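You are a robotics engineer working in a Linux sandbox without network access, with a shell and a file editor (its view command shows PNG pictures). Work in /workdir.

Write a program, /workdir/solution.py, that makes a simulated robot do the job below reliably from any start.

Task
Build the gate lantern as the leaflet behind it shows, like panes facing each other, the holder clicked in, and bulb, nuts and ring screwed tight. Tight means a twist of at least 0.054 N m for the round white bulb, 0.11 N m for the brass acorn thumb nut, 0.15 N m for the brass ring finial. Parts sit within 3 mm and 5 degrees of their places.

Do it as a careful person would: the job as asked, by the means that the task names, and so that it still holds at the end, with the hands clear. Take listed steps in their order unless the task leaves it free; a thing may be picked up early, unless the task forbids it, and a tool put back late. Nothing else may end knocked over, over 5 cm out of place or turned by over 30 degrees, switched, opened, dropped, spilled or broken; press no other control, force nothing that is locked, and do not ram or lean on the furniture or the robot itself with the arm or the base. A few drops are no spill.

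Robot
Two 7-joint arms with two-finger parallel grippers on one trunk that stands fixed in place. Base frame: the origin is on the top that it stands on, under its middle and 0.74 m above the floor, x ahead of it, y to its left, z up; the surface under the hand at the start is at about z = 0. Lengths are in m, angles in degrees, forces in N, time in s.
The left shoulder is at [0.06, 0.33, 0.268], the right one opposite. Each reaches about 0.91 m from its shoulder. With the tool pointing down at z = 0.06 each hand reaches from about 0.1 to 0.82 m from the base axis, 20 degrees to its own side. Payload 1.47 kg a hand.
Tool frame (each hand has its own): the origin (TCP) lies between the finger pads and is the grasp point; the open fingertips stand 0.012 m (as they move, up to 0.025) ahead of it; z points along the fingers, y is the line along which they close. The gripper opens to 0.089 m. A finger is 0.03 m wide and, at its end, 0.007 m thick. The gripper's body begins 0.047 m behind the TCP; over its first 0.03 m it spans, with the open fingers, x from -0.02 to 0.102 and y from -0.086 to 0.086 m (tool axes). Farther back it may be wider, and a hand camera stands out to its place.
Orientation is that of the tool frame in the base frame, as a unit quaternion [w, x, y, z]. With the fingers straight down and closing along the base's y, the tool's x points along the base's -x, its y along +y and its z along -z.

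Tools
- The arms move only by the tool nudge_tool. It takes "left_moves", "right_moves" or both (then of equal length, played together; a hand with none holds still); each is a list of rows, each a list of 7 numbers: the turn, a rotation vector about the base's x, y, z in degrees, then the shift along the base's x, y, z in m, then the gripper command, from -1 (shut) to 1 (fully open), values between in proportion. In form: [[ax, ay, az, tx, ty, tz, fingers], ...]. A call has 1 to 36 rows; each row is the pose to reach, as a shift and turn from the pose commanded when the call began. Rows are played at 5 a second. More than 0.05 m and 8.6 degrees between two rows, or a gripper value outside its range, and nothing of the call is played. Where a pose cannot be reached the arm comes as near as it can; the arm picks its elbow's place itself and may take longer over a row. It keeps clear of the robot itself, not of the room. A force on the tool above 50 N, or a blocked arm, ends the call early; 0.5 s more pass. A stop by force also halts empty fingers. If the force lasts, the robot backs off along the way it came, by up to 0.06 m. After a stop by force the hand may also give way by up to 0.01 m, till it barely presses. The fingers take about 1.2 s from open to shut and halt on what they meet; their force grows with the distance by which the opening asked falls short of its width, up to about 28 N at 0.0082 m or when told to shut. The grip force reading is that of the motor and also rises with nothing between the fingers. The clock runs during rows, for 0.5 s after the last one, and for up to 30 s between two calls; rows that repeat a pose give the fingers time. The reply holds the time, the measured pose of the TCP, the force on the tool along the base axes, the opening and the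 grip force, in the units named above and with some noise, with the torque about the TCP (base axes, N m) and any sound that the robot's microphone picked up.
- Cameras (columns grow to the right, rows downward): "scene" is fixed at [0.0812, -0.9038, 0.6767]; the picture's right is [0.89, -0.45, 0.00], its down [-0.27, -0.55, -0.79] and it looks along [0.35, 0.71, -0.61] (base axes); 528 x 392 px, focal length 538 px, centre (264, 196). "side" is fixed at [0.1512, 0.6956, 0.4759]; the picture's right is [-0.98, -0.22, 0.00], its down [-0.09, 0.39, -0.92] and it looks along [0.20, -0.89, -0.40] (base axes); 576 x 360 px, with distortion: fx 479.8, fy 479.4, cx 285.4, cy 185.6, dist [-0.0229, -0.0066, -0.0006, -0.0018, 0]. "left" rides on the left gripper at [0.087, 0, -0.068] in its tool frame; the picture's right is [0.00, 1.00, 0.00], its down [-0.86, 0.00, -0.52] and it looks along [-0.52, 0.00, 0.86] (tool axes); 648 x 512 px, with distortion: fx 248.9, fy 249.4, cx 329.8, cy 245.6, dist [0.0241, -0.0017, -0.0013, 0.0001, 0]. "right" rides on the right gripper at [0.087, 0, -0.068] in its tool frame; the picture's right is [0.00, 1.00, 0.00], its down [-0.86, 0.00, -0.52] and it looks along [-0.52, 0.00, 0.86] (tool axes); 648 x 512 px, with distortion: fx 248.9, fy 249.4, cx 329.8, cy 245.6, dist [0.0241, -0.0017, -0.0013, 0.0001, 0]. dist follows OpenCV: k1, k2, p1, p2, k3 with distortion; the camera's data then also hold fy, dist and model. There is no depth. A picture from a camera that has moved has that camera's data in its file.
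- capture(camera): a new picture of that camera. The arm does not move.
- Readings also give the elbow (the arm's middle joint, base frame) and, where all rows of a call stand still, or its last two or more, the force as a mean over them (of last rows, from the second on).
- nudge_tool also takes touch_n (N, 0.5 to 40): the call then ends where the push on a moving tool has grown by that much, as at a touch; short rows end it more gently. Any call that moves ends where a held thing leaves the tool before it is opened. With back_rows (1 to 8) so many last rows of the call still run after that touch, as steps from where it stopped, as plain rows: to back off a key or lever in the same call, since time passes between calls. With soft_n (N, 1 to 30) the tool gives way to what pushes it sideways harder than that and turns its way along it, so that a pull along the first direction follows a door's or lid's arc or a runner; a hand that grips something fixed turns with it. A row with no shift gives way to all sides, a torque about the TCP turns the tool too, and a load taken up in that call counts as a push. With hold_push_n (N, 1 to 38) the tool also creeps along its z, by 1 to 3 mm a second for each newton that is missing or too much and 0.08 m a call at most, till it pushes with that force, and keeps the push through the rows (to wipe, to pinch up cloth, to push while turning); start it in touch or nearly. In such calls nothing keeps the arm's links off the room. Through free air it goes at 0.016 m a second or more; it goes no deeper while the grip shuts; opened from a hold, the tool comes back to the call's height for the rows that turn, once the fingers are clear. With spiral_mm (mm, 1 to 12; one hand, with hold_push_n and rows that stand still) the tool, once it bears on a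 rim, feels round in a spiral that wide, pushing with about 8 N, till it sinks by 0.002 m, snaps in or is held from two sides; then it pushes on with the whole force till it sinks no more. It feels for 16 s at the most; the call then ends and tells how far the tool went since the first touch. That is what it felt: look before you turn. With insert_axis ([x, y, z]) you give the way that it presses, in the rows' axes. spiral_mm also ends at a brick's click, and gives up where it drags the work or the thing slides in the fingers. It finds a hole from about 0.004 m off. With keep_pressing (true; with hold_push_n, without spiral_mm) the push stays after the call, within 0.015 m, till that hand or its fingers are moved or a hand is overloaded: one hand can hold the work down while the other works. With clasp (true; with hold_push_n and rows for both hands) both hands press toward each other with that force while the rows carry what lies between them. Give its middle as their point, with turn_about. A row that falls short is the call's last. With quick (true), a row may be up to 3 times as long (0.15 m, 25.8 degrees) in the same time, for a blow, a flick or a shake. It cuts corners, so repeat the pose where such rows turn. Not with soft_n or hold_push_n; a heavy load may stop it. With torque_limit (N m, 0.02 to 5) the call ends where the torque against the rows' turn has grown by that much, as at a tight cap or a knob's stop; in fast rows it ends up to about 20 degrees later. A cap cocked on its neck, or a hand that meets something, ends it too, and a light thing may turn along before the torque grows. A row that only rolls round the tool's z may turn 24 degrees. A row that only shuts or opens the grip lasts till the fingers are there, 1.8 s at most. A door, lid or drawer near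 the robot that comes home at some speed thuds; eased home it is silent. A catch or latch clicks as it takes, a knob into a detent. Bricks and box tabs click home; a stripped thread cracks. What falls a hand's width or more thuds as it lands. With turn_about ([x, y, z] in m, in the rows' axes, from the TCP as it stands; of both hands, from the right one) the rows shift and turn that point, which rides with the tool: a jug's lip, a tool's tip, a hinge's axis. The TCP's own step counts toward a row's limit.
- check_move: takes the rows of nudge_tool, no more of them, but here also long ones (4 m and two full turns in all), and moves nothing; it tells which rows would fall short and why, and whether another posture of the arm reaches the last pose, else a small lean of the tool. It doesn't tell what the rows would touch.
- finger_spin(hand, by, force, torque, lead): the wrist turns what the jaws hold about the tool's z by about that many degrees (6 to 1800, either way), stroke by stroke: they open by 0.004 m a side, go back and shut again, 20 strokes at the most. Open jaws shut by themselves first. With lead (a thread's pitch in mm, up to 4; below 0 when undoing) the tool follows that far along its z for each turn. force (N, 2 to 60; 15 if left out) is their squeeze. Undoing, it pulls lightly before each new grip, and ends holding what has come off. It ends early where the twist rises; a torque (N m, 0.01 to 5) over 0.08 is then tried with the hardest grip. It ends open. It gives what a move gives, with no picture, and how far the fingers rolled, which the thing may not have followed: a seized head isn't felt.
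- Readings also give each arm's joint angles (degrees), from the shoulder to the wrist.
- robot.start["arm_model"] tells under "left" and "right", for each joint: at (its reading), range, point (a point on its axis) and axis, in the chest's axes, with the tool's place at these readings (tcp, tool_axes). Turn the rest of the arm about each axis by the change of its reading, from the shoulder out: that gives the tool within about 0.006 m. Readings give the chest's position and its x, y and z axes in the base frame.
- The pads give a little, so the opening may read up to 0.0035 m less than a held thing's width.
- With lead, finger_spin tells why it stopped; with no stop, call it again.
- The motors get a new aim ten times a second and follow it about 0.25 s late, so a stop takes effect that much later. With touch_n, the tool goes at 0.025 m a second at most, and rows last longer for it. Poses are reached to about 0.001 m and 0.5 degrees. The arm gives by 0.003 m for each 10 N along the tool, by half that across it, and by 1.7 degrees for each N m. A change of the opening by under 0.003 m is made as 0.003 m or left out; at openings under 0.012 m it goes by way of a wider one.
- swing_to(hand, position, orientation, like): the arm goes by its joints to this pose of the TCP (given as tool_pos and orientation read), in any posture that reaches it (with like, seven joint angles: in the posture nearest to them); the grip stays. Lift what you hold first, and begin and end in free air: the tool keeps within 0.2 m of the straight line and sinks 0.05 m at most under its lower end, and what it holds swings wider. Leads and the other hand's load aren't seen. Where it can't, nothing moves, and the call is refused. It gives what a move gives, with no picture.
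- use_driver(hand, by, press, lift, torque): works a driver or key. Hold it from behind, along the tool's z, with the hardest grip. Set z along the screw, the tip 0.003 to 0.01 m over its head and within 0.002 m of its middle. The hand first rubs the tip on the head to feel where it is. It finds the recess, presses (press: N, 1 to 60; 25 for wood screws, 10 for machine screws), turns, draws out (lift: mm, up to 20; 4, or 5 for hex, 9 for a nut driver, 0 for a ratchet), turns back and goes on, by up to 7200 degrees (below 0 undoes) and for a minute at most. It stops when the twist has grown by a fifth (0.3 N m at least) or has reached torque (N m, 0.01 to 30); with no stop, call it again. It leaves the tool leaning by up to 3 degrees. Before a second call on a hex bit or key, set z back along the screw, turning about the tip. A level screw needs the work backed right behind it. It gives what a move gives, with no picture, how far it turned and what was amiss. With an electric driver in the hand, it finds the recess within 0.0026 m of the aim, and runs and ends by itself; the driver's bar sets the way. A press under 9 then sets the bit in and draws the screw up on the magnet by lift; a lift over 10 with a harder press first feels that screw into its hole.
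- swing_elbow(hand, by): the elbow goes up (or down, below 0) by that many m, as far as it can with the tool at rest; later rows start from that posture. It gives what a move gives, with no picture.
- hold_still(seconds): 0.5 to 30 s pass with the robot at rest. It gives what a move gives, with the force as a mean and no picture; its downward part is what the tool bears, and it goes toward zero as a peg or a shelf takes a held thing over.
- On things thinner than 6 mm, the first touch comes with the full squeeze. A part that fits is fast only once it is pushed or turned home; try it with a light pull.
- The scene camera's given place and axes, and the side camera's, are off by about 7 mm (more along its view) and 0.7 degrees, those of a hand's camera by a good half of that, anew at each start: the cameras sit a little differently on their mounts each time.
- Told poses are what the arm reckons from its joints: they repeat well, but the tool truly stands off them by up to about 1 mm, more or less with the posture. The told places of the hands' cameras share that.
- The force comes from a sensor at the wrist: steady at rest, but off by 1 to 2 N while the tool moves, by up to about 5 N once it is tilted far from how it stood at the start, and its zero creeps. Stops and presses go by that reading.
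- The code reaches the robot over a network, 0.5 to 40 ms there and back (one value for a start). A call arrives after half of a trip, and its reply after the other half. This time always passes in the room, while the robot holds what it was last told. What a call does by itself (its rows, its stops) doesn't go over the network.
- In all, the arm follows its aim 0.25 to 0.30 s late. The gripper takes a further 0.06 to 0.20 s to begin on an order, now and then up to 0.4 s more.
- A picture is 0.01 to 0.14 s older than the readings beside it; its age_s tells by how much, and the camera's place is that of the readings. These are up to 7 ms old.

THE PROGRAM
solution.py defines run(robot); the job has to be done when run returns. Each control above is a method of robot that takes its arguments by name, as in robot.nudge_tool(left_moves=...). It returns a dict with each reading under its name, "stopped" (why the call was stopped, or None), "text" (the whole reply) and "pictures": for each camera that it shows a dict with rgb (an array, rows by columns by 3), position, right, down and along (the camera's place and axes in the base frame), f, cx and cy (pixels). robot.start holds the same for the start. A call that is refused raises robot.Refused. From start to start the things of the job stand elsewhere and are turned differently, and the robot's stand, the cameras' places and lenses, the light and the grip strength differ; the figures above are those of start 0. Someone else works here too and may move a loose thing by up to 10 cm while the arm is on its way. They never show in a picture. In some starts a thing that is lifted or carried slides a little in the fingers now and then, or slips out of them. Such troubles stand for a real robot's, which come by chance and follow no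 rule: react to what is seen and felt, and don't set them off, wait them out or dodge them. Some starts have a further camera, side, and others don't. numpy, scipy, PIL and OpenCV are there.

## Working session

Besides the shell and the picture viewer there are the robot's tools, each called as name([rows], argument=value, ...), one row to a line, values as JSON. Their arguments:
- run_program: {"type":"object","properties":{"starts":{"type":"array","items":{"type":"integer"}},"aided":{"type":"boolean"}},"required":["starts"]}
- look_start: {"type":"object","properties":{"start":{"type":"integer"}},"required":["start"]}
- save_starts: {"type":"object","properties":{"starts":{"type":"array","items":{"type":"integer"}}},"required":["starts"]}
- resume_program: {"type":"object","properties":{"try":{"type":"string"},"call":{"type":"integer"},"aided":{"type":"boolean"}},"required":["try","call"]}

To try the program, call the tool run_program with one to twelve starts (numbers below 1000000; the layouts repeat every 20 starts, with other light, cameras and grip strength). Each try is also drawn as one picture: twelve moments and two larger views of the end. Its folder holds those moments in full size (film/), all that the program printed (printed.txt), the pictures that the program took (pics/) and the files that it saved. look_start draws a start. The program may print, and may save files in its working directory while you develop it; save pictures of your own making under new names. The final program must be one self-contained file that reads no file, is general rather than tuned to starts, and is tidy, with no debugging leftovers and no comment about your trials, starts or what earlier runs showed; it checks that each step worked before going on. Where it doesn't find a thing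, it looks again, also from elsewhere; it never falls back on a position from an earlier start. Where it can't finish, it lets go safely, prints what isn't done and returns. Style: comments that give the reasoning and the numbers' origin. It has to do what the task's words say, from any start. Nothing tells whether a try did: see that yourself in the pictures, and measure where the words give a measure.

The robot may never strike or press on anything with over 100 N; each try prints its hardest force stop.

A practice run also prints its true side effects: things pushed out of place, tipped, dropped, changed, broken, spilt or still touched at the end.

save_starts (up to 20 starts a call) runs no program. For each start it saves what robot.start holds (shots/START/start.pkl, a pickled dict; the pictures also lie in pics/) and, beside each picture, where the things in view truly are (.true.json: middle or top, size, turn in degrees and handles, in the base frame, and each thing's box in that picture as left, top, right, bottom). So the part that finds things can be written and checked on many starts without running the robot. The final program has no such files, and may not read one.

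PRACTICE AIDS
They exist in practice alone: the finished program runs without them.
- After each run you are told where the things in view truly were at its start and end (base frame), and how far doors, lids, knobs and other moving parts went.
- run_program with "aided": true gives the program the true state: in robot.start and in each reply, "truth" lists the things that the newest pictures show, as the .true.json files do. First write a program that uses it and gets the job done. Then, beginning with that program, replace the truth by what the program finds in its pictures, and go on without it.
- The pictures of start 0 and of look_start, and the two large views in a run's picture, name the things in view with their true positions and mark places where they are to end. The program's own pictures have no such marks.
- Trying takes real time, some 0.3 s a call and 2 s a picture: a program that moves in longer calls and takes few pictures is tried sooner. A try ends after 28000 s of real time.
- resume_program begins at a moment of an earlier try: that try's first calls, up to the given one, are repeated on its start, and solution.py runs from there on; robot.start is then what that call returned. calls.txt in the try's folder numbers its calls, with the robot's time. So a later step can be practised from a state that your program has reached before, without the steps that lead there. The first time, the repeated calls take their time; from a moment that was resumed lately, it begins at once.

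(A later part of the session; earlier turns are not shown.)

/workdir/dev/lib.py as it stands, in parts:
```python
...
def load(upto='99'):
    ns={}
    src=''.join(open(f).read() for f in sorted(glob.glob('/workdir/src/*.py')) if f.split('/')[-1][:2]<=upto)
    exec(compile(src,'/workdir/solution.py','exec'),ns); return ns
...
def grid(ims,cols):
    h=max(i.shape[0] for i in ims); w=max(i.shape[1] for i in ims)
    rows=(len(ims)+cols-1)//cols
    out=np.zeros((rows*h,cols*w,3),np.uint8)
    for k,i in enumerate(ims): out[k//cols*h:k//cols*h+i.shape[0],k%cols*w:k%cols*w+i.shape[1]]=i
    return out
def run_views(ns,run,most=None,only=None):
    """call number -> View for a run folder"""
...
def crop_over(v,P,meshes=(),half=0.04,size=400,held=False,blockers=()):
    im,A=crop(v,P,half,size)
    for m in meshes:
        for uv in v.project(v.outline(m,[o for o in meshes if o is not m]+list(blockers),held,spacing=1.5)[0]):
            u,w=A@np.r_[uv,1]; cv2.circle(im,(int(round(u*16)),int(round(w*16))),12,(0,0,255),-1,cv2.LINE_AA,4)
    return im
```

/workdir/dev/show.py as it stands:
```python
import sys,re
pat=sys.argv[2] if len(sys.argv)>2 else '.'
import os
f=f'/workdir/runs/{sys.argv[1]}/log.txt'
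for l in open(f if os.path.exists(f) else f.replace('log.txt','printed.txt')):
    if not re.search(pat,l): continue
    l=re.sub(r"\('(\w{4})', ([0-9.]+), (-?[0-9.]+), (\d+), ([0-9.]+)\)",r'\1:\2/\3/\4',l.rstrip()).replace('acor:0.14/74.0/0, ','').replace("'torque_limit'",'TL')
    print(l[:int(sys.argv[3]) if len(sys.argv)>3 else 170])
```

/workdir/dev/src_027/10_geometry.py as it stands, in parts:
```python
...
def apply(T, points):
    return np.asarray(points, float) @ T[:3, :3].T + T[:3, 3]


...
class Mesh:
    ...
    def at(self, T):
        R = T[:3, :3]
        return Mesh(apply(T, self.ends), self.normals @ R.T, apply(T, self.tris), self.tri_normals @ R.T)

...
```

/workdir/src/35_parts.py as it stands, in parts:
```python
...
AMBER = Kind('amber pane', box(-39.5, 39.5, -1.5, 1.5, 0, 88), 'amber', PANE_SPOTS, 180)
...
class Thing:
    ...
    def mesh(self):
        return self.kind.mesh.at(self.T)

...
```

run_program(starts=[41,42,44,45,48,52,53,57,58,59], aided=true)

```text
start 41: the program ran to its end; ended at 1152 s after 531 calls; force stops 0; side effects: none; picture: runs/032_start41/film.png
truly, at the start (base frame, m): silver cone reflector middle [0.285, 0.08, 0.032], turned -90.0 degrees; grooved corner post middle [0.205, 0.155, 0.06], turned -90.0 degrees; amber pane middle [0.205, 0.245, 0.056], turned -90.0 degrees; grooved corner post middle [0.275, 0.155, 0.06], turned -90.0 degrees; opal pane middle [0.275, 0.245, 0.056], turned -90.0 degrees; grooved corner post middle [0.345, 0.155, 0.06], turned -90.0 degrees; amber pane middle [0.345, 0.245, 0.056], turned -90.0 degrees; grooved corner post middle [0.415, 0.155, 0.06], turned -90.0 degrees; opal pane middle [0.415, 0.245, 0.056], turned -90.0 degrees; square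 top frame middle [0.295, -0.22, 0.031], turned -90.0 degrees; copper lantern roof middle [0.42, -0.22, 0.047], turned -90.0 degrees; black rain disc middle [0.29, -0.345, 0.027], turned -90.0 degrees; ivory lamp holder middle [0.205, 0.07, 0.035], turned -90.0 degrees; round white bulb middle [0.365, 0.075, 0.049], turned -90.0 degrees; brass acorn thumb nut middle [0.195, -0.18, 0.021], turned -90.0 degrees; brass acorn thumb nut middle [0.183, -0.216, 0.021], turned 86.0 degrees
truly, at the end (base frame, m): silver cone reflector middle [0.299, -0.054, 0.05], turned -135.0 degrees; grooved corner post middle [0.346, -0.009, 0.077], turned -91.0 degrees; amber pane middle [0.299, -0.008, 0.08], turned 0.0 degrees; grooved corner post middle [0.345, -0.1, 0.077], turned 180.0 degrees; opal pane middle [0.345, -0.054, 0.08], turned -91.0 degrees; grooved corner post middle [0.254, -0.1, 0.077], turned -179.0 degrees; amber pane middle [0.299, -0.1, 0.08], turned -1.0 degrees; grooved corner post middle [0.254, -0.007, 0.077], turned 179.0 degrees; opal pane middle [0.253, -0.054, 0.08], turned -90.0 degrees; square top frame middle [0.299, -0.053, 0.128], turned -180.0 degrees; copper lantern roof middle [0.299, -0.053, 0.159], turned -1.0 degrees; black rain disc middle [0.299, -0.053, 0.182], turned -46.0 degrees; ivory lamp holder middle [0.3, -0.054, 0.053], turned -77.0 degrees; round white bulb middle [0.3, -0.054, 0.094], turned 50.0 degrees; brass acorn thumb nut middle [0.254, -0.008, 0.14], turned 30.0 degrees; brass acorn thumb nut middle [0.345, -0.101, 0.14], turned 126.0 degrees
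Trouble-SLIDE post [-1.   0.9  2.8] tilt 0 foot z 0.152
Trouble-SLIDE top frame [-1.1  0.8  5.3] tilt 5 foot z 0.151
Trouble-SLIDE top frame [ 0.7 -0.4 -3.1] tilt 0 foot z 0.122
The lantern is built.

start 42: the program ran to its end; ended at 1244 s after 568 calls; force stops 0; side effects: none; picture: runs/032_start42/film.png
truly, at the start (base frame, m): silver cone reflector middle [0.285, -0.02, 0.032], turned -90.0 degrees; grooved corner post middle [0.205, 0.055, 0.06], turned -90.0 degrees; amber pane middle [0.205, 0.145, 0.056], turned -90.0 degrees; grooved corner post middle [0.275, 0.055, 0.06], turned -90.0 degrees; opal pane middle [0.275, 0.145, 0.056], turned -90.0 degrees; grooved corner post middle [0.345, 0.055, 0.06], turned -90.0 degrees; amber pane middle [0.345, 0.145, 0.056], turned -90.0 degrees; grooved corner post middle [0.415, 0.055, 0.06], turned -90.0 degrees; opal pane middle [0.415, 0.145, 0.056], turned -90.0 degrees; square top frame middle [0.295, -0.32, 0.031], turned -90.0 degrees; copper lantern roof middle [0.42, -0.32, 0.047], turned -90.0 degrees; black rain disc middle [0.29, -0.445, 0.027], turned -90.0 degrees; ivory lamp holder middle [0.205, -0.03, 0.035], turned -90.0 degrees; round white bulb middle [0.365, -0.025, 0.049], turned -90.0 degrees; brass acorn thumb nut middle [0.195, -0.28, 0.021], turned -90.0 degrees; brass acorn thumb nut middle [0.195, -0.335, 0.021], turned -90.0 degrees
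truly, at the end (base frame, m): silver cone reflector middle [0.3, -0.153, 0.05], turned -31.0 degrees; grooved corner post middle [0.346, -0.108, 0.077], turned -91.0 degrees; amber pane middle [0.298, -0.107, 0.08], turned 0.0 degrees; grooved corner post middle [0.345, -0.199, 0.077], turned -91.0 degrees; opal pane middle [0.345, -0.154, 0.08], turned -91.0 degrees; grooved corner post middle [0.253, -0.199, 0.077], turned -180.0 degrees; amber pane middle [0.299, -0.199, 0.08], turned 0.0 degrees; grooved corner post middle [0.253, -0.107, 0.077], turned 180.0 degrees; opal pane middle [0.253, -0.152, 0.08], turned -90.0 degrees; square top frame middle [0.299, -0.153, 0.128], turned 90.0 degrees; copper lantern roof middle [0.299, -0.153, 0.159], turned -91.0 degrees; black rain disc middle [0.3, -0.153, 0.182], turned -61.0 degrees; ivory lamp holder middle [0.3, -0.154, 0.053], turned -91.0 degrees; round white bulb middle [0.3, -0.154, 0.095], turned 78.0 degrees; brass acorn thumb nut middle [0.345, -0.2, 0.14], turned 79.0 degrees; brass acorn thumb nut middle [0.254, -0.107, 0.14], turned 41.0 degrees
Trouble: the nut is not where it was.
The lantern is built.

start 44: the program ran to its end; ended at 1330 s after 630 calls; force stops 0; side effects: none; picture: runs/032_start44/film.png
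truly, at the start (base frame, m): silver cone reflector middle [0.335, 0.08, 0.032], turned -90.0 degrees; grooved corner post middle [0.255, 0.155, 0.06], turned -90.0 degrees; amber pane middle [0.255, 0.245, 0.056], turned -90.0 degrees; grooved corner post middle [0.325, 0.155, 0.06], turned -90.0 degrees; opal pane middle [0.325, 0.245, 0.056], turned -90.0 degrees; grooved corner post middle [0.395, 0.155, 0.06], turned -90.0 degrees; amber pane middle [0.395, 0.245, 0.056], turned -90.0 degrees; grooved corner post middle [0.465, 0.155, 0.06], turned -90.0 degrees; opal pane middle [0.465, 0.245, 0.056], turned -90.0 degrees; square top frame middle [0.345, -0.22, 0.031], turned -90.0 degrees; copper lantern roof middle [0.47, -0.22, 0.047], turned -90.0 degrees; black rain disc middle [0.34, -0.345, 0.027], turned -90.0 degrees; ivory lamp holder middle [0.255, 0.07, 0.035], turned -90.0 degrees; round white bulb middle [0.415, 0.075, 0.049], turned -90.0 degrees; brass acorn thumb nut middle [0.245, -0.18, 0.021], turned -90.0 degrees; brass acorn thumb nut middle [0.226, -0.238, 0.021], turned -76.0 degrees
truly, at the end (base frame, m): silver cone reflector middle [0.349, -0.055, 0.05], turned -106.0 degrees; grooved corner post middle [0.396, -0.009, 0.077], turned 178.0 degrees; amber pane middle [0.35, -0.008, 0.08], turned 0.0 degrees; grooved corner post middle [0.395, -0.101, 0.077], turned 179.0 degrees; opal pane middle [0.395, -0.055, 0.08], turned -90.0 degrees; grooved corner post middle [0.303, -0.1, 0.077], turned 179.0 degrees; amber pane middle [0.349, -0.1, 0.08], turned 0.0 degrees; grooved corner post middle [0.304, -0.008, 0.077], turned 180.0 degrees; opal pane middle [0.304, -0.053, 0.08], turned -90.0 degrees; square top frame middle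 [0.349, -0.054, 0.128], turned -90.0 degrees; copper lantern roof middle [0.349, -0.054, 0.159], turned -91.0 degrees; black rain disc middle [0.349, -0.054, 0.182], turned -63.0 degrees; ivory lamp holder middle [0.349, -0.055, 0.053], turned -91.0 degrees; round white bulb middle [0.349, -0.055, 0.095], turned 55.0 degrees; brass acorn thumb nut middle [0.304, -0.008, 0.14], turned 2.0 degrees; brass acorn thumb nut middle [0.396, -0.009, 0.14], turned 68.0 degrees
Trouble: the reflector is not where it was.
The lantern is built.

start 45: the program ran to its end; ended at 1247 s after 574 calls; force stops 0; side effects: none; picture: runs/032_start45/film.png
truly, at the start (base frame, m): silver cone reflector middle [0.285, 0.03, 0.032], turned -90.0 degrees; grooved corner post middle [0.205, 0.105, 0.06], turned -90.0 degrees; amber pane middle [0.205, 0.195, 0.056], turned -90.0 degrees; grooved corner post middle [0.275, 0.105, 0.06], turned -90.0 degrees; opal pane middle [0.275, 0.195, 0.056], turned -90.0 degrees; grooved corner post middle [0.345, 0.105, 0.06], turned -90.0 degrees; amber pane middle [0.345, 0.195, 0.056], turned -90.0 degrees; grooved corner post middle [0.415, 0.105, 0.06], turned -90.0 degrees; opal pane middle [0.415, 0.195, 0.056], turned -90.0 degrees; square top frame middle [0.295, -0.27, 0.031], turned -90.0 degrees; copper lantern roof middle [0.42, -0.27, 0.047], turned -90.0 degrees; black rain disc middle [0.29, -0.395, 0.027], turned -90.0 degrees; ivory lamp holder middle [0.205, 0.02, 0.035], turned -90.0 degrees; round white bulb middle [0.365, 0.025, 0.049], turned -90.0 degrees; brass acorn thumb nut middle [0.195, -0.23, 0.021], turned -90.0 degrees; brass acorn thumb nut middle [0.195, -0.285, 0.021], turned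 -90.0 degrees
truly, at the end (base frame, m): silver cone reflector middle [0.299, -0.105, 0.05], turned -90.0 degrees; grooved corner post middle [0.345, -0.059, 0.077], turned -89.0 degrees; amber pane middle [0.3, -0.059, 0.08], turned 0.0 degrees; grooved corner post middle [0.345, -0.151, 0.077], turned -91.0 degrees; opal pane middle [0.346, -0.105, 0.08], turned -91.0 degrees; grooved corner post middle [0.253, -0.15, 0.077], turned 179.0 degrees; amber pane middle [0.298, -0.15, 0.08], turned 0.0 degrees; grooved corner post middle [0.254, -0.058, 0.077], turned 179.0 degrees; opal pane middle [0.254, -0.104, 0.08], turned -91.0 degrees; square top frame middle [0.3, -0.105, 0.128], turned 179.0 degrees; copper lantern roof middle [0.3, -0.105, 0.159], turned -92.0 degrees; black rain disc middle [0.299, -0.105, 0.182], turned -62.0 degrees; ivory lamp holder middle [0.299, -0.105, 0.053], turned -97.0 degrees; round white bulb middle [0.299, -0.105, 0.094], turned 58.0 degrees; brass acorn thumb nut middle [0.345, -0.059, 0.14], turned 70.0 degrees; brass acorn thumb nut middle [0.345, -0.151, 0.14], turned 26.0 degrees
Trouble: the fingers did not get round the top frame.
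The lantern is built.

start 48: the program ran to its end; ended at 1231 s after 574 calls; force stops 0; side effects: none; picture: runs/032_start48/film.png
truly, at the start (base frame, m): silver cone reflector middle [0.441, 0.152, 0.032], turned -13.0 degrees; grooved corner post middle [0.205, 0.255, 0.06], turned -90.0 degrees; amber pane middle [0.205, 0.345, 0.056], turned -90.0 degrees; grooved corner post middle [0.275, 0.255, 0.06], turned -90.0 degrees; opal pane middle [0.275, 0.345, 0.056], turned -90.0 degrees; grooved corner post middle [0.345, 0.255, 0.06], turned -90.0 degrees; amber pane middle [0.345, 0.345, 0.056], turned -90.0 degrees; grooved corner post middle [0.415, 0.255, 0.06], turned -90.0 degrees; opal pane middle [0.415, 0.345, 0.056], turned -90.0 degrees; square top frame middle [0.295, -0.12, 0.031], turned -90.0 degrees; copper lantern roof middle [0.42, -0.12, 0.047], turned -90.0 degrees; black rain disc middle [0.29, -0.245, 0.027], turned -90.0 degrees; ivory lamp holder middle [0.205, 0.17, 0.035], turned -90.0 degrees; round white bulb middle [0.365, 0.175, 0.049], turned -90.0 degrees; brass acorn thumb nut middle [0.195, -0.08, 0.021], turned -90.0 degrees; brass acorn thumb nut middle [0.195, -0.135, 0.021], turned -90.0 degrees
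truly, at the end (base frame, m): silver cone reflector middle [0.301, 0.046, 0.05], turned 33.0 degrees; grooved corner post middle [0.347, 0.092, 0.077], turned -90.0 degrees; amber pane middle [0.301, 0.092, 0.08], turned -180.0 degrees; grooved corner post middle [0.347, -0.001, 0.077], turned -180.0 degrees; opal pane middle [0.346, 0.045, 0.08], turned 90.0 degrees; grooved corner post middle [0.255, 0.0, 0.077], turned -179.0 degrees; amber pane middle [0.301, -0.001, 0.08], turned 180.0 degrees; grooved corner post middle [0.254, 0.092, 0.077], turned -179.0 degrees; opal pane middle [0.254, 0.045, 0.08], turned 90.0 degrees; square top frame middle [0.301, 0.045, 0.128], turned -90.0 degrees; copper lantern roof middle [0.301, 0.045, 0.159], turned -91.0 degrees; black rain disc middle [0.301, 0.046, 0.182], turned -45.0 degrees; ivory lamp holder middle [0.3, 0.046, 0.053], turned -165.0 degrees; round white bulb middle [0.3, 0.046, 0.094], turned 60.0 degrees; brass acorn thumb nut middle [0.346, 0.0, 0.14], turned 71.0 degrees; brass acorn thumb nut middle [0.254, 0.0, 0.14], turned 82.0 degrees
The lantern is built.

start 52: the program ran to its end; ended at 1583 s after 737 calls; force stops 0; side effects: none; picture: runs/032_start52/film.png
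truly, at the start (base frame, m): silver cone reflector middle [0.423, -0.066, 0.032], turned -79.0 degrees; grooved corner post middle [0.205, 0.105, 0.06], turned -90.0 degrees; amber pane middle [0.205, 0.195, 0.056], turned -90.0 degrees; grooved corner post middle [0.275, 0.105, 0.06], turned -90.0 degrees; opal pane middle [0.275, 0.195, 0.056], turned -90.0 degrees; grooved corner post middle [0.345, 0.105, 0.06], turned -90.0 degrees; amber pane middle [0.345, 0.195, 0.056], turned -90.0 degrees; grooved corner post middle [0.415, 0.105, 0.06], turned -90.0 degrees; opal pane middle [0.415, 0.195, 0.056], turned -90.0 degrees; square top frame middle [0.295, -0.27, 0.031], turned -90.0 degrees; copper lantern roof middle [0.42, -0.27, 0.047], turned -90.0 degrees; black rain disc middle [0.29, -0.395, 0.027], turned -90.0 degrees; ivory lamp holder middle [0.222, 0.026, 0.025], turned 175.0 degrees; round white bulb middle [0.365, 0.025, 0.049], turned -90.0 degrees; brass acorn thumb nut middle [0.195, -0.23, 0.021], turned -90.0 degrees; brass acorn thumb nut middle [0.195, -0.285, 0.021], turned -90.0 degrees
truly, at the end (base frame, m): silver cone reflector middle [0.299, -0.105, 0.05], turned -169.0 degrees; grooved corner post middle [0.346, -0.059, 0.077], turned -88.0 degrees; amber pane middle [0.177, -0.093, 0.014], turned 102.0 degrees; grooved corner post middle [0.345, -0.151, 0.077], turned -90.0 degrees; opal pane middle [0.346, -0.104, 0.08], turned -91.0 degrees; grooved corner post middle [0.253, -0.15, 0.077], turned -179.0 degrees; amber pane middle [0.299, -0.15, 0.08], turned 0.0 degrees; grooved corner post middle [0.254, -0.058, 0.077], turned 174.0 degrees; opal pane middle [0.252, -0.104, 0.08], turned -91.0 degrees; square top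 frame middle [0.299, -0.104, 0.128], turned 180.0 degrees; copper lantern roof middle [0.299, -0.104, 0.159], turned -91.0 degrees; black rain disc middle [0.299, -0.104, 0.182], turned 14.0 degrees; ivory lamp holder middle [0.299, -0.104, 0.053], turned 100.0 degrees; round white bulb middle [0.299, -0.105, 0.094], turned 60.0 degrees; brass acorn thumb nut middle [0.253, -0.15, 0.14], turned 99.0 degrees; brass acorn thumb nut middle [0.345, -0.151, 0.14], turned 71.0 degrees
Trouble-DROP opal pane tool [0.415 0.195 0.135] foot z 0.042
Trouble: the opal pane slipped out of the fingers.
Trouble: the fingers did not close on the ring finial.
Trouble: the ring finial is not where it was.
Trouble: the fingers met something by the ring finial.
The lantern is built.

start 53: the program ran to its end; ended at 1329 s after 617 calls; force stops 0; side effects: none; picture: runs/032_start53/film.png
truly, at the start (base frame, m): silver cone reflector middle [0.335, 0.08, 0.032], turned -90.0 degrees; grooved corner post middle [0.255, 0.155, 0.06], turned -90.0 degrees; amber pane middle [0.255, 0.245, 0.056], turned -90.0 degrees; grooved corner post middle [0.325, 0.155, 0.06], turned -90.0 degrees; opal pane middle [0.325, 0.245, 0.056], turned -90.0 degrees; grooved corner post middle [0.395, 0.155, 0.06], turned -90.0 degrees; amber pane middle [0.395, 0.245, 0.056], turned -90.0 degrees; grooved corner post middle [0.465, 0.155, 0.06], turned -90.0 degrees; opal pane middle [0.465, 0.245, 0.056], turned -90.0 degrees; square top frame middle [0.345, -0.22, 0.031], turned -90.0 degrees; copper lantern roof middle [0.47, -0.22, 0.047], turned -90.0 degrees; black rain disc middle [0.34, -0.345, 0.027], turned -90.0 degrees; ivory lamp holder middle [0.255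, 0.07, 0.035], turned -90.0 degrees; round white bulb middle [0.415, 0.075, 0.049], turned -90.0 degrees; brass acorn thumb nut middle [0.245, -0.18, 0.021], turned -90.0 degrees; brass acorn thumb nut middle [0.245, -0.235, 0.021], turned -90.0 degrees
truly, at the end (base frame, m): silver cone reflector middle [0.35, -0.054, 0.05], turned -139.0 degrees; grooved corner post middle [0.396, -0.008, 0.077], turned 180.0 degrees; grooved corner post middle [0.396, -0.1, 0.077], turned -89.0 degrees; opal pane middle [0.396, -0.054, 0.08], turned -90.0 degrees; grooved corner post middle [0.304, -0.1, 0.077], turned 178.0 degrees; amber pane middle [0.35, -0.101, 0.08], turned 0.0 degrees; grooved corner post middle [0.304, -0.007, 0.077], turned 180.0 degrees; opal pane middle [0.305, -0.054, 0.08], turned -90.0 degrees; square top frame middle [0.351, -0.054, 0.128], turned -91.0 degrees; copper lantern roof middle [0.351, -0.054, 0.159], turned -92.0 degrees; black rain disc middle [0.35, -0.054, 0.182], turned -62.0 degrees; ivory lamp holder middle [0.35, -0.054, 0.053], turned -89.0 degrees; round white bulb middle [0.35, -0.054, 0.094], turned 51.0 degrees; brass acorn thumb nut middle [0.304, -0.1, 0.14], turned 71.0 degrees; brass acorn thumb nut middle [0.396, -0.008, 0.14], turned 83.0 degrees; brass acorn thumb nut middle [0.396, -0.1, 0.14], turned 78.0 degrees
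Trouble-SLIDE lamp holder [-1.2  0.1  9.8] tilt 2 foot z 0.056
Trouble-DROP amber pane tool [0.395 0.246 0.134] foot z 0.042
Trouble: the amber pane slipped out of the fingers.
Trouble-SLIDE amber pane [0.1 1.2 2.2] tilt 0 foot z 0.149
Trouble-DROP ring finial tool [ 0.441 -0.36   0.259] foot z 0.24
Trouble: the ring finial slipped out of the fingers.
The lantern is built.

start 57: the program ran to its end; ended at 1427 s after 654 calls; force stops 0; side effects: none; picture: runs/032_start57/film.png
truly, at the start (base frame, m): silver cone reflector middle [0.285, -0.02, 0.032], turned -90.0 degrees; grooved corner post middle [0.205, 0.055, 0.06], turned -90.0 degrees; amber pane middle [0.205, 0.145, 0.056], turned -90.0 degrees; grooved corner post middle [0.275, 0.055, 0.06], turned -90.0 degrees; opal pane middle [0.275, 0.145, 0.056], turned -90.0 degrees; grooved corner post middle [0.345, 0.055, 0.06], turned -90.0 degrees; amber pane middle [0.345, 0.145, 0.056], turned -90.0 degrees; grooved corner post middle [0.415, 0.055, 0.06], turned -90.0 degrees; opal pane middle [0.415, 0.145, 0.056], turned -90.0 degrees; square top frame middle [0.295, -0.32, 0.031], turned -90.0 degrees; copper lantern roof middle [0.42, -0.32, 0.047], turned -90.0 degrees; black rain disc middle [0.29, -0.445, 0.027], turned -90.0 degrees; ivory lamp holder middle [0.221, -0.05, 0.025], turned 169.0 degrees; round white bulb middle [0.365, -0.025, 0.049], turned -90.0 degrees; brass acorn thumb nut middle [0.195, -0.28, 0.021], turned -90.0 degrees; brass acorn thumb nut middle [0.195, -0.335, 0.021], turned -90.0 degrees
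truly, at the end (base frame, m): silver cone reflector middle [0.301, -0.153, 0.05], turned -31.0 degrees; grooved corner post middle [0.348, -0.107, 0.077], turned -91.0 degrees; amber pane middle [0.302, -0.106, 0.08], turned -1.0 degrees; grooved corner post middle [0.347, -0.199, 0.077], turned -92.0 degrees; opal pane middle [0.347, -0.152, 0.08], turned -90.0 degrees; grooved corner post middle [0.255, -0.198, 0.077], turned -179.0 degrees; amber pane middle [0.3, -0.198, 0.08], turned -1.0 degrees; grooved corner post middle [0.255, -0.106, 0.077], turned -180.0 degrees; opal pane middle [0.255, -0.152, 0.08], turned -90.0 degrees; square top frame middle [0.301, -0.152, 0.128], turned 89.0 degrees; copper lantern roof middle [0.301, -0.152, 0.159], turned -2.0 degrees; black rain disc middle [0.301, -0.151, 0.182], turned -61.0 degrees; ivory lamp holder middle [0.301, -0.153, 0.053], turned 74.0 degrees; round white bulb middle [0.301, -0.153, 0.095], turned 73.0 degrees; brass acorn thumb nut middle [0.347, -0.108, 0.14], turned 56.0 degrees; brass acorn thumb nut middle [0.255, -0.107, 0.14], turned 56.0 degrees
Trouble: the nut is not seen in its place.
Trouble: the nut is not where it was.
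The lantern is built.

start 58: the program ran to its end; ended at 1378 s after 658 calls; force stops 0; side effects: none; picture: runs/032_start58/film.png
truly, at the start (base frame, m): silver cone reflector middle [0.488, 0.091, 0.032], turned -178.0 degrees; grooved corner post middle [0.255, 0.205, 0.06], turned -90.0 degrees; amber pane middle [0.255, 0.295, 0.056], turned -90.0 degrees; grooved corner post middle [0.325, 0.205, 0.06], turned -90.0 degrees; opal pane middle [0.325, 0.295, 0.056], turned -90.0 degrees; grooved corner post middle [0.395, 0.205, 0.06], turned -90.0 degrees; amber pane middle [0.395, 0.295, 0.056], turned -90.0 degrees; grooved corner post middle [0.465, 0.205, 0.06], turned -90.0 degrees; opal pane middle [0.465, 0.295, 0.056], turned -90.0 degrees; square top frame middle [0.345, -0.17, 0.031], turned -90.0 degrees; copper lantern roof middle [0.47, -0.17, 0.047], turned -90.0 degrees; black rain disc middle [0.34, -0.295, 0.027], turned -90.0 degrees; ivory lamp holder middle [0.255, 0.12, 0.035], turned -90.0 degrees; round white bulb middle [0.415, 0.125, 0.049], turned -90.0 degrees; brass acorn thumb nut middle [0.245, -0.13, 0.021], turned -90.0 degrees; brass acorn thumb nut middle [0.245, -0.185, 0.021], turned -90.0 degrees
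truly, at the end (base frame, m): silver cone reflector middle [0.351, -0.005, 0.05], turned 107.0 degrees; grooved corner post middle [0.397, 0.041, 0.077], turned -87.0 degrees; amber pane middle [0.351, 0.041, 0.08], turned 0.0 degrees; grooved corner post middle [0.397, -0.051, 0.077], turned 179.0 degrees; opal pane middle [0.398, -0.005, 0.08], turned -90.0 degrees; grooved corner post middle [0.305, -0.051, 0.077], turned 177.0 degrees; amber pane middle [0.351, -0.052, 0.08], turned 0.0 degrees; grooved corner post middle [0.306, 0.041, 0.077], turned -179.0 degrees; opal pane middle [0.306, -0.004, 0.08], turned -90.0 degrees; square top frame middle [0.352, -0.004, 0.128], turned -90.0 degrees; copper lantern roof middle [0.47, -0.17, 0.047], turned -90.0 degrees; black rain disc middle [0.34, -0.295, 0.027], turned -90.0 degrees; ivory lamp holder middle [0.351, -0.005, 0.053], turned -91.0 degrees; round white bulb middle [0.351, -0.005, 0.094], turned 58.0 degrees; brass acorn thumb nut middle [0.397, -0.051, 0.14], turned 24.0 degrees; brass acorn thumb nut middle [0.305, -0.051, 0.14], turned 86.0 degrees
Trouble-SLIDE opal pane [-0.4 -1.1  5.7] tilt 0 foot z 0.15
Trouble-DROP nut tool [ 0.328 -0.136  0.202] foot z 0.173
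Trouble: the nut slipped out of the fingers.
Trouble: the nut is not where it was.
Trouble: the nut is not where it was.
Trouble: the nut is not where it was.
Trouble: the fingers did not close on the nut.
Trouble: the fingers did not close on the nut.
Trouble: the nut is not where it was.
Trouble: the fingers did not close on the nut.
GIVE UP seven attempts at one step failed

start 59: the program ran to its end; ended at 1493 s after 691 calls; force stops 0; side effects: none; picture: runs/032_start59/film.png
truly, at the start (base frame, m): silver cone reflector middle [0.471, -0.073, 0.032], turned -167.0 degrees; grooved corner post middle [0.255, 0.155, 0.06], turned -90.0 degrees; amber pane middle [0.255, 0.245, 0.056], turned -90.0 degrees; grooved corner post middle [0.325, 0.155, 0.06], turned -90.0 degrees; opal pane middle [0.325, 0.245, 0.056], turned -90.0 degrees; grooved corner post middle [0.395, 0.155, 0.06], turned -90.0 degrees; amber pane middle [0.395, 0.245, 0.056], turned -90.0 degrees; grooved corner post middle [0.465, 0.155, 0.06], turned -90.0 degrees; opal pane middle [0.465, 0.245, 0.056], turned -90.0 degrees; square top frame middle [0.345, -0.22, 0.031], turned -90.0 degrees; copper lantern roof middle [0.47, -0.22, 0.047], turned -90.0 degrees; black rain disc middle [0.34, -0.345, 0.027], turned -90.0 degrees; ivory lamp holder middle [0.265, 0.079, 0.025], turned -159.0 degrees; round white bulb middle [0.415, 0.075, 0.049], turned -90.0 degrees; brass acorn thumb nut middle [0.245, -0.18, 0.021], turned -90.0 degrees; brass acorn thumb nut middle [0.245, -0.235, 0.021], turned -90.0 degrees
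truly, at the end (base frame, m): silver cone reflector middle [0.35, -0.054, 0.05], turned -153.0 degrees; grooved corner post middle [0.396, -0.008, 0.077], turned -90.0 degrees; amber pane middle [0.35, -0.008, 0.08], turned 0.0 degrees; grooved corner post middle [0.395, -0.1, 0.077], turned -93.0 degrees; opal pane middle [0.396, -0.053, 0.08], turned -91.0 degrees; grooved corner post middle [0.303, -0.099, 0.077], turned 180.0 degrees; amber pane middle [0.349, -0.099, 0.08], turned -1.0 degrees; grooved corner post middle [0.304, -0.007, 0.077], turned 180.0 degrees; opal pane middle [0.304, -0.053, 0.08], turned -90.0 degrees; square top frame middle [0.349, -0.053, 0.128], turned -90.0 degrees; copper lantern roof middle [0.349, -0.053, 0.159], turned -91.0 degrees; black rain disc middle [0.349, -0.053, 0.182], turned -15.0 degrees; ivory lamp holder middle [0.349, -0.054, 0.053], turned 26.0 degrees; round white bulb middle [0.349, -0.054, 0.094], turned 53.0 degrees; brass acorn thumb nut middle [0.396, -0.008, 0.14], turned 115.0 degrees; brass acorn thumb nut middle [0.395, -0.1, 0.14], turned 70.0 degrees
Trouble: the lamp holder is not where it was.
Trouble: no lamp holder is in sight.
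Trouble: no reflector is in sight.
The lantern is built.
```

View /workdir/runs/032_start52/film.png

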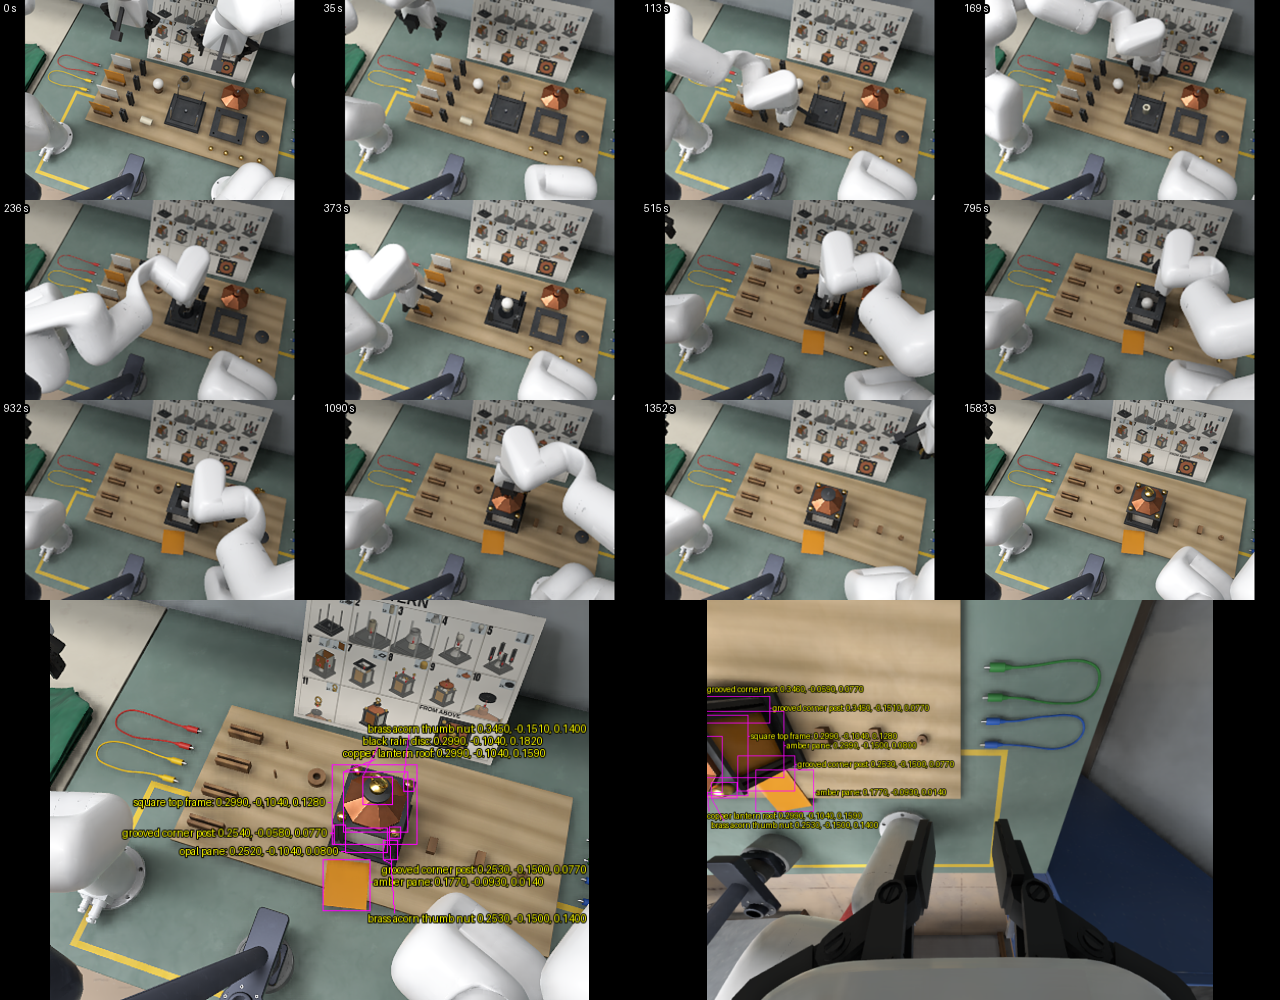

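```bash
cd /workdir; python dev/show.py 032_start52 "SEAT|Trouble|CONFIRM|mouth|heard|FELL" 150 | sed 's/ p=.*ez=/ /' | head -90
```

```text
== SEAT 0 lamp holder
  mouth 7.38287615776062 7.1
   [70] t=156.1 nudge r 1  0.56 heard: snap
  CONFIRM lamp holder [ 0.2  0.1 -0.1] 0.1 0.72
== SEAT 1 reflector
  CONFIRM reflector [-0.  -0.5  0.4] 0.4 0.76
== SEAT 2 bulb
  CONFIRM bulb [-0.5 -0.4 -0.2] 0.1 0.69
== SEAT 3 post
  CONFIRM post [-0.5  0.1 -0.1] 0.1 0.47
== SEAT 4 post
  CONFIRM post [ 0.2  0.  -0. ] 0.3 0.45
== SEAT 5 post
  CONFIRM post [-0.3 -0.2 -0.3] 0.0 0.5
== SEAT 6 post
  CONFIRM post [-0.4  0.3 -0.3] 0.2 0.54
== SEAT 7 amber pane
  CONFIRM amber pane [0.2 0.3 1. ] 1.1 0.73
== SEAT 8 amber pane
  CONFIRM amber pane [ 0.1  0.6 -0. ] 0.1 0.83
== SEAT 9 opal pane
  CONFIRM opal pane [ 0.5 -0.2 -0.1] 0.0 0.91
== SEAT 10 opal pane
Trouble-DROP opal pane tool [0.415 0.195 0.135] foot z 0.042
Trouble: the opal pane slipped out of the fingers.
    FELL [([0.347, -0.105, 0.08], -90.0, 0), ([0.414, 0.195, 0.056], -90.0, 2)]
    FELL [([0.347, -0.105, 0.08], -90.0, 0), ([0.414, 0.195, 0.056], -90.0, 2)]
    FELL [([0.347, -0.105, 0.08], -90.0, 0), ([0.414, 0.195, 0.056], -90.0, 2)]
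    FELL [([0.347, -0.105, 0.08], -90.0, 0), ([0.414, 0.195, 0.056], -90.0, 2)]
== SEAT 10 opal pane
  CONFIRM opal pane [ 0.  -0.6  0.7] 1.3 0.9
== SEAT 11 top frame
  CONFIRM top frame [-0.2  0.5 -0.1] 0.1 0.82
== SEAT 12 nut
  CONFIRM nut [-0.3  0.5  0.9] 0.0 0.75
== SEAT 13 nut
  CONFIRM nut [-0.3 -0.2  0.1] 0.0 0.64
== SEAT 14 nut
  CONFIRM nut [-0.   0.   0.9] 0.0 0.63
== SEAT 15 nut
  CONFIRM nut [-0.2  0.2  0.9] 0.0 0.67
== SEAT 16 roof
  CONFIRM roof [0.3 0.6 1.6] 0.2 0.61
== SEAT 17 rain disc
  CONFIRM rain disc [-0.   1.4  0.5] 0.1 0.72
== SEAT 18 ring finial
Trouble: the fingers did not close on the ring finial.
== SEAT 18 ring finial
Trouble: the ring finial is not where it was.
== SEAT 18 ring finial
Trouble: the fingers met something by the ring finial.
== SEAT 18 ring finial
  CONFIRM ring finial [ 0.3  0.3 -0.5] 0.4 0.69
```

```bash
cd /workdir; awk '/SEAT 7/,/SEAT 11/' runs/032_start52/log.txt | grep -v "capture\|STATE" | sed 's/Mz=.*ez=/ /' | cut -c1-170 | head -120
```

```text
== SEAT 7 amber pane
  grip left 6.0 3.0 0.07  -48 12 [ 0.   0.  92.5] [-0.  0. -1.] [-1.  0.  0.]
   [187] t=371.8 nudge l 11  p=[205.6, 195.6, 138.3] F=[-0.5, -0.4, 0.6]  0.45 
   [188] t=372.9 swing l  {'by': 0.11500000000000005} p=[205.8, 195.6, 138.5] F=[-0.6, -0.4, 0.5]  0.46 left hand out of reach, approached as far as the arm can: row 1
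  seen [-0.2 -0.7 -0. ] [-0.  -0.   0.3] 0.75
  grip left 6.0 3.0 0.07  -48 12 [ 0.   0.  92.5] [-0. -0. -1.] [-1.  0.  0.]
   [190] t=374.1 nudge l 3  p=[205.2, 194.4, 135.3] F=[-0.7, -0.7, 0.7]  0.46 
   [191] t=376.1 nudge l 7 {'touch_n': 4.0} p=[204.8, 193.6, 104.8] F=[-0.5, -0.5, 0.5]  0.48 
   [192] t=377.5 nudge l 1  p=[205.1, 193.8, 104.8] F=[-0.5, -0.6, 0.5]  0.48 
   [193] t=378.9 nudge l 4  p=[204.7, 194.0, 135.2] F=[-0.8, -0.5, -0.1]  0.46 
  place score 5.6
   [194] t=383.1 nudge l 18  p=[299.7, -61.0, 242.9] F=[-0.7, -0.6, 0.4]  0.56 
  load [-6.16  0.03  2.65] [ 0.06 -4.15  0.1 ] [0.68 0.74] -4 3
  lantern [ 300.33 -104.55   11.98] [-0.02 -0.   -0.22] 0.56
   [196] t=384.2 nudge l 2  p=[299.1, -58.3, 225.5] F=[-4.0, -0.7, 0.6]  0.56 
  load [-0.09  0.03  0.  ] [-0.02  0.41  0.05] [0.77 0.77] 0 2
  lantern [ 300.39 -104.34   11.95] [-0.01 -0.01 -0.26] 0.57
   [198] t=385.2 nudge l 1  p=[299.7, -59.2, 225.8] F=[-4.5, 0.3, 0.2]  0.56 
  load [-0.85 -0.16 -0.22] [ 0.09 -0.47 -0.01] [0.77 0.77] 0 0
  lantern [ 300.47 -104.5    11.98] [-0.01 -0.   -0.28] 0.58
   [200] t=386.1 nudge l 1  p=[299.6, -59.9, 225.5] F=[-6.9, 0.6, 0.3]  0.56 
   [201] t=389.1 nudge l 12 {'touch_n': 3} p=[299.7, -60.5, 215.6] F=[-6.3, -0.7, 2.0]  0.56 
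  peck [-1.3  1.1] short 83.6 entry 89.0
   [202] t=390.1 nudge l 25 {'touch_n': 6} p=[299.6, -61.0, 215.6] F=[-1.5, -0.4, 0.7]  0.56 stopped in row 2: TOUCH
  short 83.6 [-1.5 -0.4  0.7] [ 0.1  -0.1   0.02] [-0.1 -0.5 83.6]
   [203] t=391.3 nudge l 1  p=[299.5, -61.0, 215.6] F=[-0.8, -0.6, 0.2]  0.56 
   [204] t=392.5 nudge l 3  p=[299.6, -61.2, 245.2] F=[-0.7, -0.7, 0.3]  0.56 
   [205] t=393.9 nudge l 1  p=[299.6, -61.2, 245.2] F=[-0.7, -0.7, 0.4]  0.56 
  lantern [ 300.59 -104.6    11.96] [-0.01  0.   -0.31] 0.53
  CONFIRM amber pane [0.2 0.3 1. ] 1.1 0.73
== SEAT 8 amber pane
  grip left 6.0 3.0 0.04  -66 12 [ 0.   0.  92.5] [ 0.  0. -1.] [-1.  0.  0.]
   [207] t=397.6 nudge l 15  p=[345.2, 194.9, 137.9] F=[-0.5, -0.6, 0.6]  0.56 
  seen [ 0.7 -0.7 -0. ] [ 0. -0.  1.] 0.78
  grip left 6.0 3.0 0.03  -65 12 [ 0.   0.  92.5] [ 0.  0. -1.] [-1.  0.  0.]
   [209] t=398.9 nudge l 3  p=[345.1, 193.8, 135.8] F=[-0.8, -0.4, 0.4]  0.56 
   [210] t=400.9 nudge l 7 {'touch_n': 4.0} p=[345.1, 193.6, 105.3] F=[-0.5, -0.5, 0.6]  0.56 
   [211] t=402.2 nudge l 1  p=[345.1, 193.6, 105.0] F=[-0.5, -0.6, 0.7]  0.56 
   [212] t=403.6 nudge l 4  p=[345.2, 193.9, 135.0] F=[-0.6, -0.4, 0.3]  0.56 
  place score 4.7
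   [213] t=407.8 nudge l 18  p=[299.7, -152.2, 243.4] F=[-0.8, -0.5, 0.5]  0.53 
  load [-0.93 -0.18  0.21] [ 0.11 -0.36  0.12] [0.73 0.77] -4 3
  lantern [ 300.64 -104.77   11.8 ] [-0.01  0.01 -0.23] 0.35
   [215] t=409.0 nudge l 2  p=[301.1, -151.7, 222.6] F=[-1.1, -0.6, 0.1]  0.53 
   [216] t=412.0 nudge l 12 {'touch_n': 3} p=[301.2, -151.6, 211.6] F=[-0.6, -0.4, 0.4]  0.53 
  peck [ 0.  -0.3] short 82.0 entry 89.0
   [217] t=417.5 nudge l 25 {'touch_n': 6} p=[301.4, -152.1, 129.2] F=[-0.5, -0.5, 1.1]  0.51 stopped in row 25: TOUCH
  short -0.4 [-0.5 -0.5  1.1] [ 0.12 -0.11  0.02] [ 0.2 -0.5 -0.4]
   [218] t=418.7 nudge l 1  p=[301.2, -150.9, 129.0] F=[-0.7, -0.6, 0.6]  0.51 
   [219] t=419.9 nudge l 3  p=[301.2, -151.0, 159.4] F=[-0.7, -0.3, 0.3]  0.52 
   [220] t=421.3 nudge l 1  p=[301.1, -151.3, 159.2] F=[-0.7, -0.5, 0.5]  0.52 
  lantern [ 300.56 -104.4    11.67] [-0.03 -0.01 -0.32] 0.5
  CONFIRM amber pane [ 0.1  0.6 -0. ] 0.1 0.83
== SEAT 9 opal pane
  grip left 6.0 3.0 0.02  -59 12 [ 0.   0.  92.5] [-0.  0. -1.] [-1.  0.  0.]
   [222] t=425.5 nudge l 17  p=[275.6, 195.8, 136.6] F=[-0.8, -0.4, 0.1]  0.52 
  seen [-0.4 -0.8 -0. ] [-0.  -0.   0.2] 0.78
  grip left 6.0 3.0 0.02  -58 12 [ 0.   0.  92.5] [-0.  0. -1.] [-1.  0.  0.]
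   [224] t=426.8 nudge l 3  p=[276.4, 193.4, 135.8] F=[-0.7, -0.7, 0.5]  0.53 
   [225] t=428.8 nudge l 7 {'touch_n': 4.0} p=[275.6, 193.6, 105.6] F=[-0.5, -0.6, 0.5]  0.54 
   [226] t=430.2 nudge l 1  p=[275.6, 193.6, 105.6] F=[-0.6, -0.6, 0.5]  0.54 
   [227] t=431.6 nudge l 4  p=[275.5, 193.5, 135.2] F=[-0.7, -0.7, 0.2]  0.53 
  place score 5.7
   [228] t=434.8 nudge l 13  p=[347.1, -107.0, 243.5] F=[-0.6, -0.6, 0.2]  0.55 
  load [-0.44 -0.09  0.03] [-0.03 -0.26  0.1 ] [0.76 0.76] 0 0
  lantern [ 300.89 -104.15   11.73] [-0.01  0.   -0.4 ] 0.57
   [230] t=436.2 nudge l 3  p=[346.5, -105.5, 222.4] F=[-0.5, -0.7, 0.3]  0.55 
   [231] t=438.3 nudge l 12 {'touch_n': 3} p=[346.3, -106.0, 218.7] F=[-0.8, -0.9, 1.1]  0.54 stopped in row 7: TOUCH
  peck [-0.   0.1] short 89.6 entry 89.0
   [232] t=439.6 nudge l 3  p=[347.1, -105.6, 221.7] F=[-0.5, -0.6, -0.1]  0.55 
   [233] t=442.3 nudge l 11 {'touch_n': 3} p=[347.1, -106.4, 210.4] F=[-0.6, -0.8, 0.2]  0.54 
  peck [ 0.4 -0.7] short 81.3 entry 89.0
   [234] t=447.8 nudge l 25 {'touch_n': 6} p=[347.2, -106.5, 129.8] F=[-0.8, -0.7, 1.1]  0.53 stopped in row 24: TOUCH
  short 0.7 [-0.8 -0.7  1.1] [ 0.17 -0.03  0.02] [ 0.1 -0.1  0.7]
   [235] t=448.8 nudge l 1  p=[347.2, -106.4, 129.7] F=[-0.4, -0.9, 0.5]  0.53 
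   [236] t=449.9 nudge l 3  p=[346.8, -106.4, 159.6] F=[-0.5, -1.0, 0.1]  0.54 
   [237] t=451.3 nudge l 1  p=[346.8, -106.4, 159.5] F=[-0.7, -0.9, 0.1]  0.54 
  lantern [ 300.97 -104.35   11.53] [-0.01  0.01 -0.45] 0.6
  CONFIRM opal pane [ 0.5 -0.2 -0.1] 0.0 0.91
== SEAT 10 opal pane
  grip left 6.0 3.0 0.04  -69 12 [ 0.   0.  92.5] [-0. -0. -1.] [-1.  0.  0.]
   [239] t=454.5 nudge l 12  p=[414.7, 194.5, 137.8] F=[-0.7, -0.7, 0.6]  0.56 
  seen [ 0.2 -0.6 -0. ] [-0.  -0.  -0.6] 0.79
  grip left 6.0 3.0 0.05  -69 12 [ 0.   0.  92.5] [ 0. -0. -1.] [-1.  0.  0.]
   [241] t=455.9 nudge l 3  p=[414.9, 193.2, 135.4] F=[-0.5, -0.7, 0.3]  0.56 
   [242] t=457.8 nudge l 7 {'touch_n': 4.0} p=[415.0, 193.4, 105.0] F=[-0.6, -0.5, 0.6]  0.56 
   [243] t=459.2 nudge l 1  p=[414.7, 193.4, 104.7] F=[-0.6, -0.5, 0.5]  0.56 
   [244] t=460.5 nudge l 4  p=[414.6, 193.3, 135.3] F=[-0.5, -0.5, 0.4]  0.56 stopped in row 4: the held thing left the tool; the commanded pose is now the measured one
Trouble-DROP opal pane tool [0.415 0.195 0.135] foot z 0.042
Trouble: the opal pane slipped out of the fingers.
   [245] t=461.7 nudge l 1  p=[414.5, 193.3, 135.2] F=[-0.7, -0.6, 0.3]  0.56 
    FELL [([0.347, -0.105, 0.08], -90.0, 0), ([0.414, 0.195, 0.056], -90.0, 2)]
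   [246] t=463.1 nudge l 4  p=[414.2, 193.6, 165.4] F=[-0.7, -0.7, 0.4]  0.56 
   [247] t=466.5 nudge l 14  p=[299.8, 468.8, 301.3] F=[-0.4, -0.5, 0.5]  0.52 
   [248] t=467.8 nudge r 3  p=[401.1, -399.3, 260.7] F=[0.6, 0.6, -0.1]  0.56 
   [250] t=470.8 nudge r 12  p=[250.6, -280.5, 259.1] F=[0.4, 0.3, -0.2]  0.46 
   [252] t=473.8 nudge r 12  p=[400.0, -219.6, 260.8] F=[0.5, 0.1, -0.2]  0.56 
   [254] t=476.9 nudge r 12  p=[451.1, -118.9, 260.7] F=[0.7, 0.5, -0.2]  0.56 
    FELL [([0.347, -0.105, 0.08], -90.0, 0), ([0.414, 0.195, 0.056], -90.0, 2)]
   [256] t=479.9 nudge r 12  p=[400.2, -19.7, 259.9] F=[0.3, 0.3, 0.2]  0.56 
   [258] t=482.9 nudge r 11  p=[300.9, -470.5, 300.0] F=[0.1, 0.4, 0.0]  0.52 
   [259] t=484.9 nudge l 3  p=[399.4, 399.0, 261.7] F=[-0.7, -0.6, 0.5]  0.55 
   [261] t=488.0 nudge l 12  p=[250.0, 279.5, 260.2] F=[-0.4, -0.8, 0.5]  0.46 
   [263] t=491.1 nudge l 12  p=[399.5, 218.5, 260.7] F=[-0.6, -0.8, 0.0]  0.55 
   [265] t=494.2 nudge l 12  p=[450.5, 118.1, 260.3] F=[-0.6, -0.8, 0.3]  0.56 
    FELL [([0.347, -0.105, 0.08], -90.0, 0), ([0.414, 0.195, 0.056], -90.0, 2)]
   [267] t=498.0 nudge l 12  p=[400.7, 19.4, 261.7] F=[-0.6, -0.6, 0.4]  0.56 
   [269] t=505.9 nudge l 11  p=[299.9, 467.2, 300.9] F=[-0.4, -0.7, 0.4]  0.52 
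   [270] t=509.1 nudge r 12  p=[301.6, -104.3, 188.8] F=[0.2, 0.2, 0.3]  0.52 
   [272] t=512.1 nudge r 12  p=[300.7, -105.7, 188.5] F=[0.5, 0.5, 0.4]  0.54 
   [274] t=515.1 nudge r 12  p=[301.2, -105.2, 188.9] F=[0.1, 0.2, 0.3]  0.55 
   [276] t=518.1 nudge r 12  p=[300.5, -103.9, 188.7] F=[-0.1, 0.4, 0.2]  0.56 
    FELL [([0.347, -0.105, 0.08], -90.0, 0), ([0.414, 0.195, 0.056], -90.0, 2)]
  on guide opal pane [-0.5  5.1  5.3] 3.0 0.27
  stock [('top ', 0.7), ('roof', 0.64), ('rain', 0.74), ('opal', 0.72), ('ring', 0.5), ('nut', 0.76), ('nut', 0.73), ('nut', 0.71), ('nut', 0.67)]
== SEAT 10 opal pane
  grip left 6.0 3.0 0.05  -69 12 [ 0.   0.  92.5] [ 0.  0. -1.] [-1.  0.  0.]
   [278] t=534.8 nudge r 23  p=[300.2, -470.0, 299.7] F=[0.4, 0.3, -0.3]  0.53 
   [279] t=538.4 nudge l 15  p=[412.3, 192.5, 137.3] F=[-0.5, -0.6, 0.2]  0.57 
  seen [ 1.8 -0.6 -0. ] [-0.   0.   2.8] 0.67
```

```bash
cd /workdir/dev; cat > t1.py <<'E'
from lib import *
ns=load(); globals().update({k:v for k,v in ns.items() if k not in ('load','grid','crop')})
V=run_views(ns,'032_start52',only=[189,195,197,199,206,214,221])
ims=[]
for n in (195,197,199,206,214,221):
    v=V[n]
    ms=[AMBER.mesh.at(v.tool@v.load[1])] if v.load else []
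    ims.append(crop_over(v,apply(v.tool,[0,0,0.06]),ms,0.11,600,held=True))
cv2.imwrite('../v/a.png',grid(ims,3))
E
python t1.py
```

```text
(no output)
```

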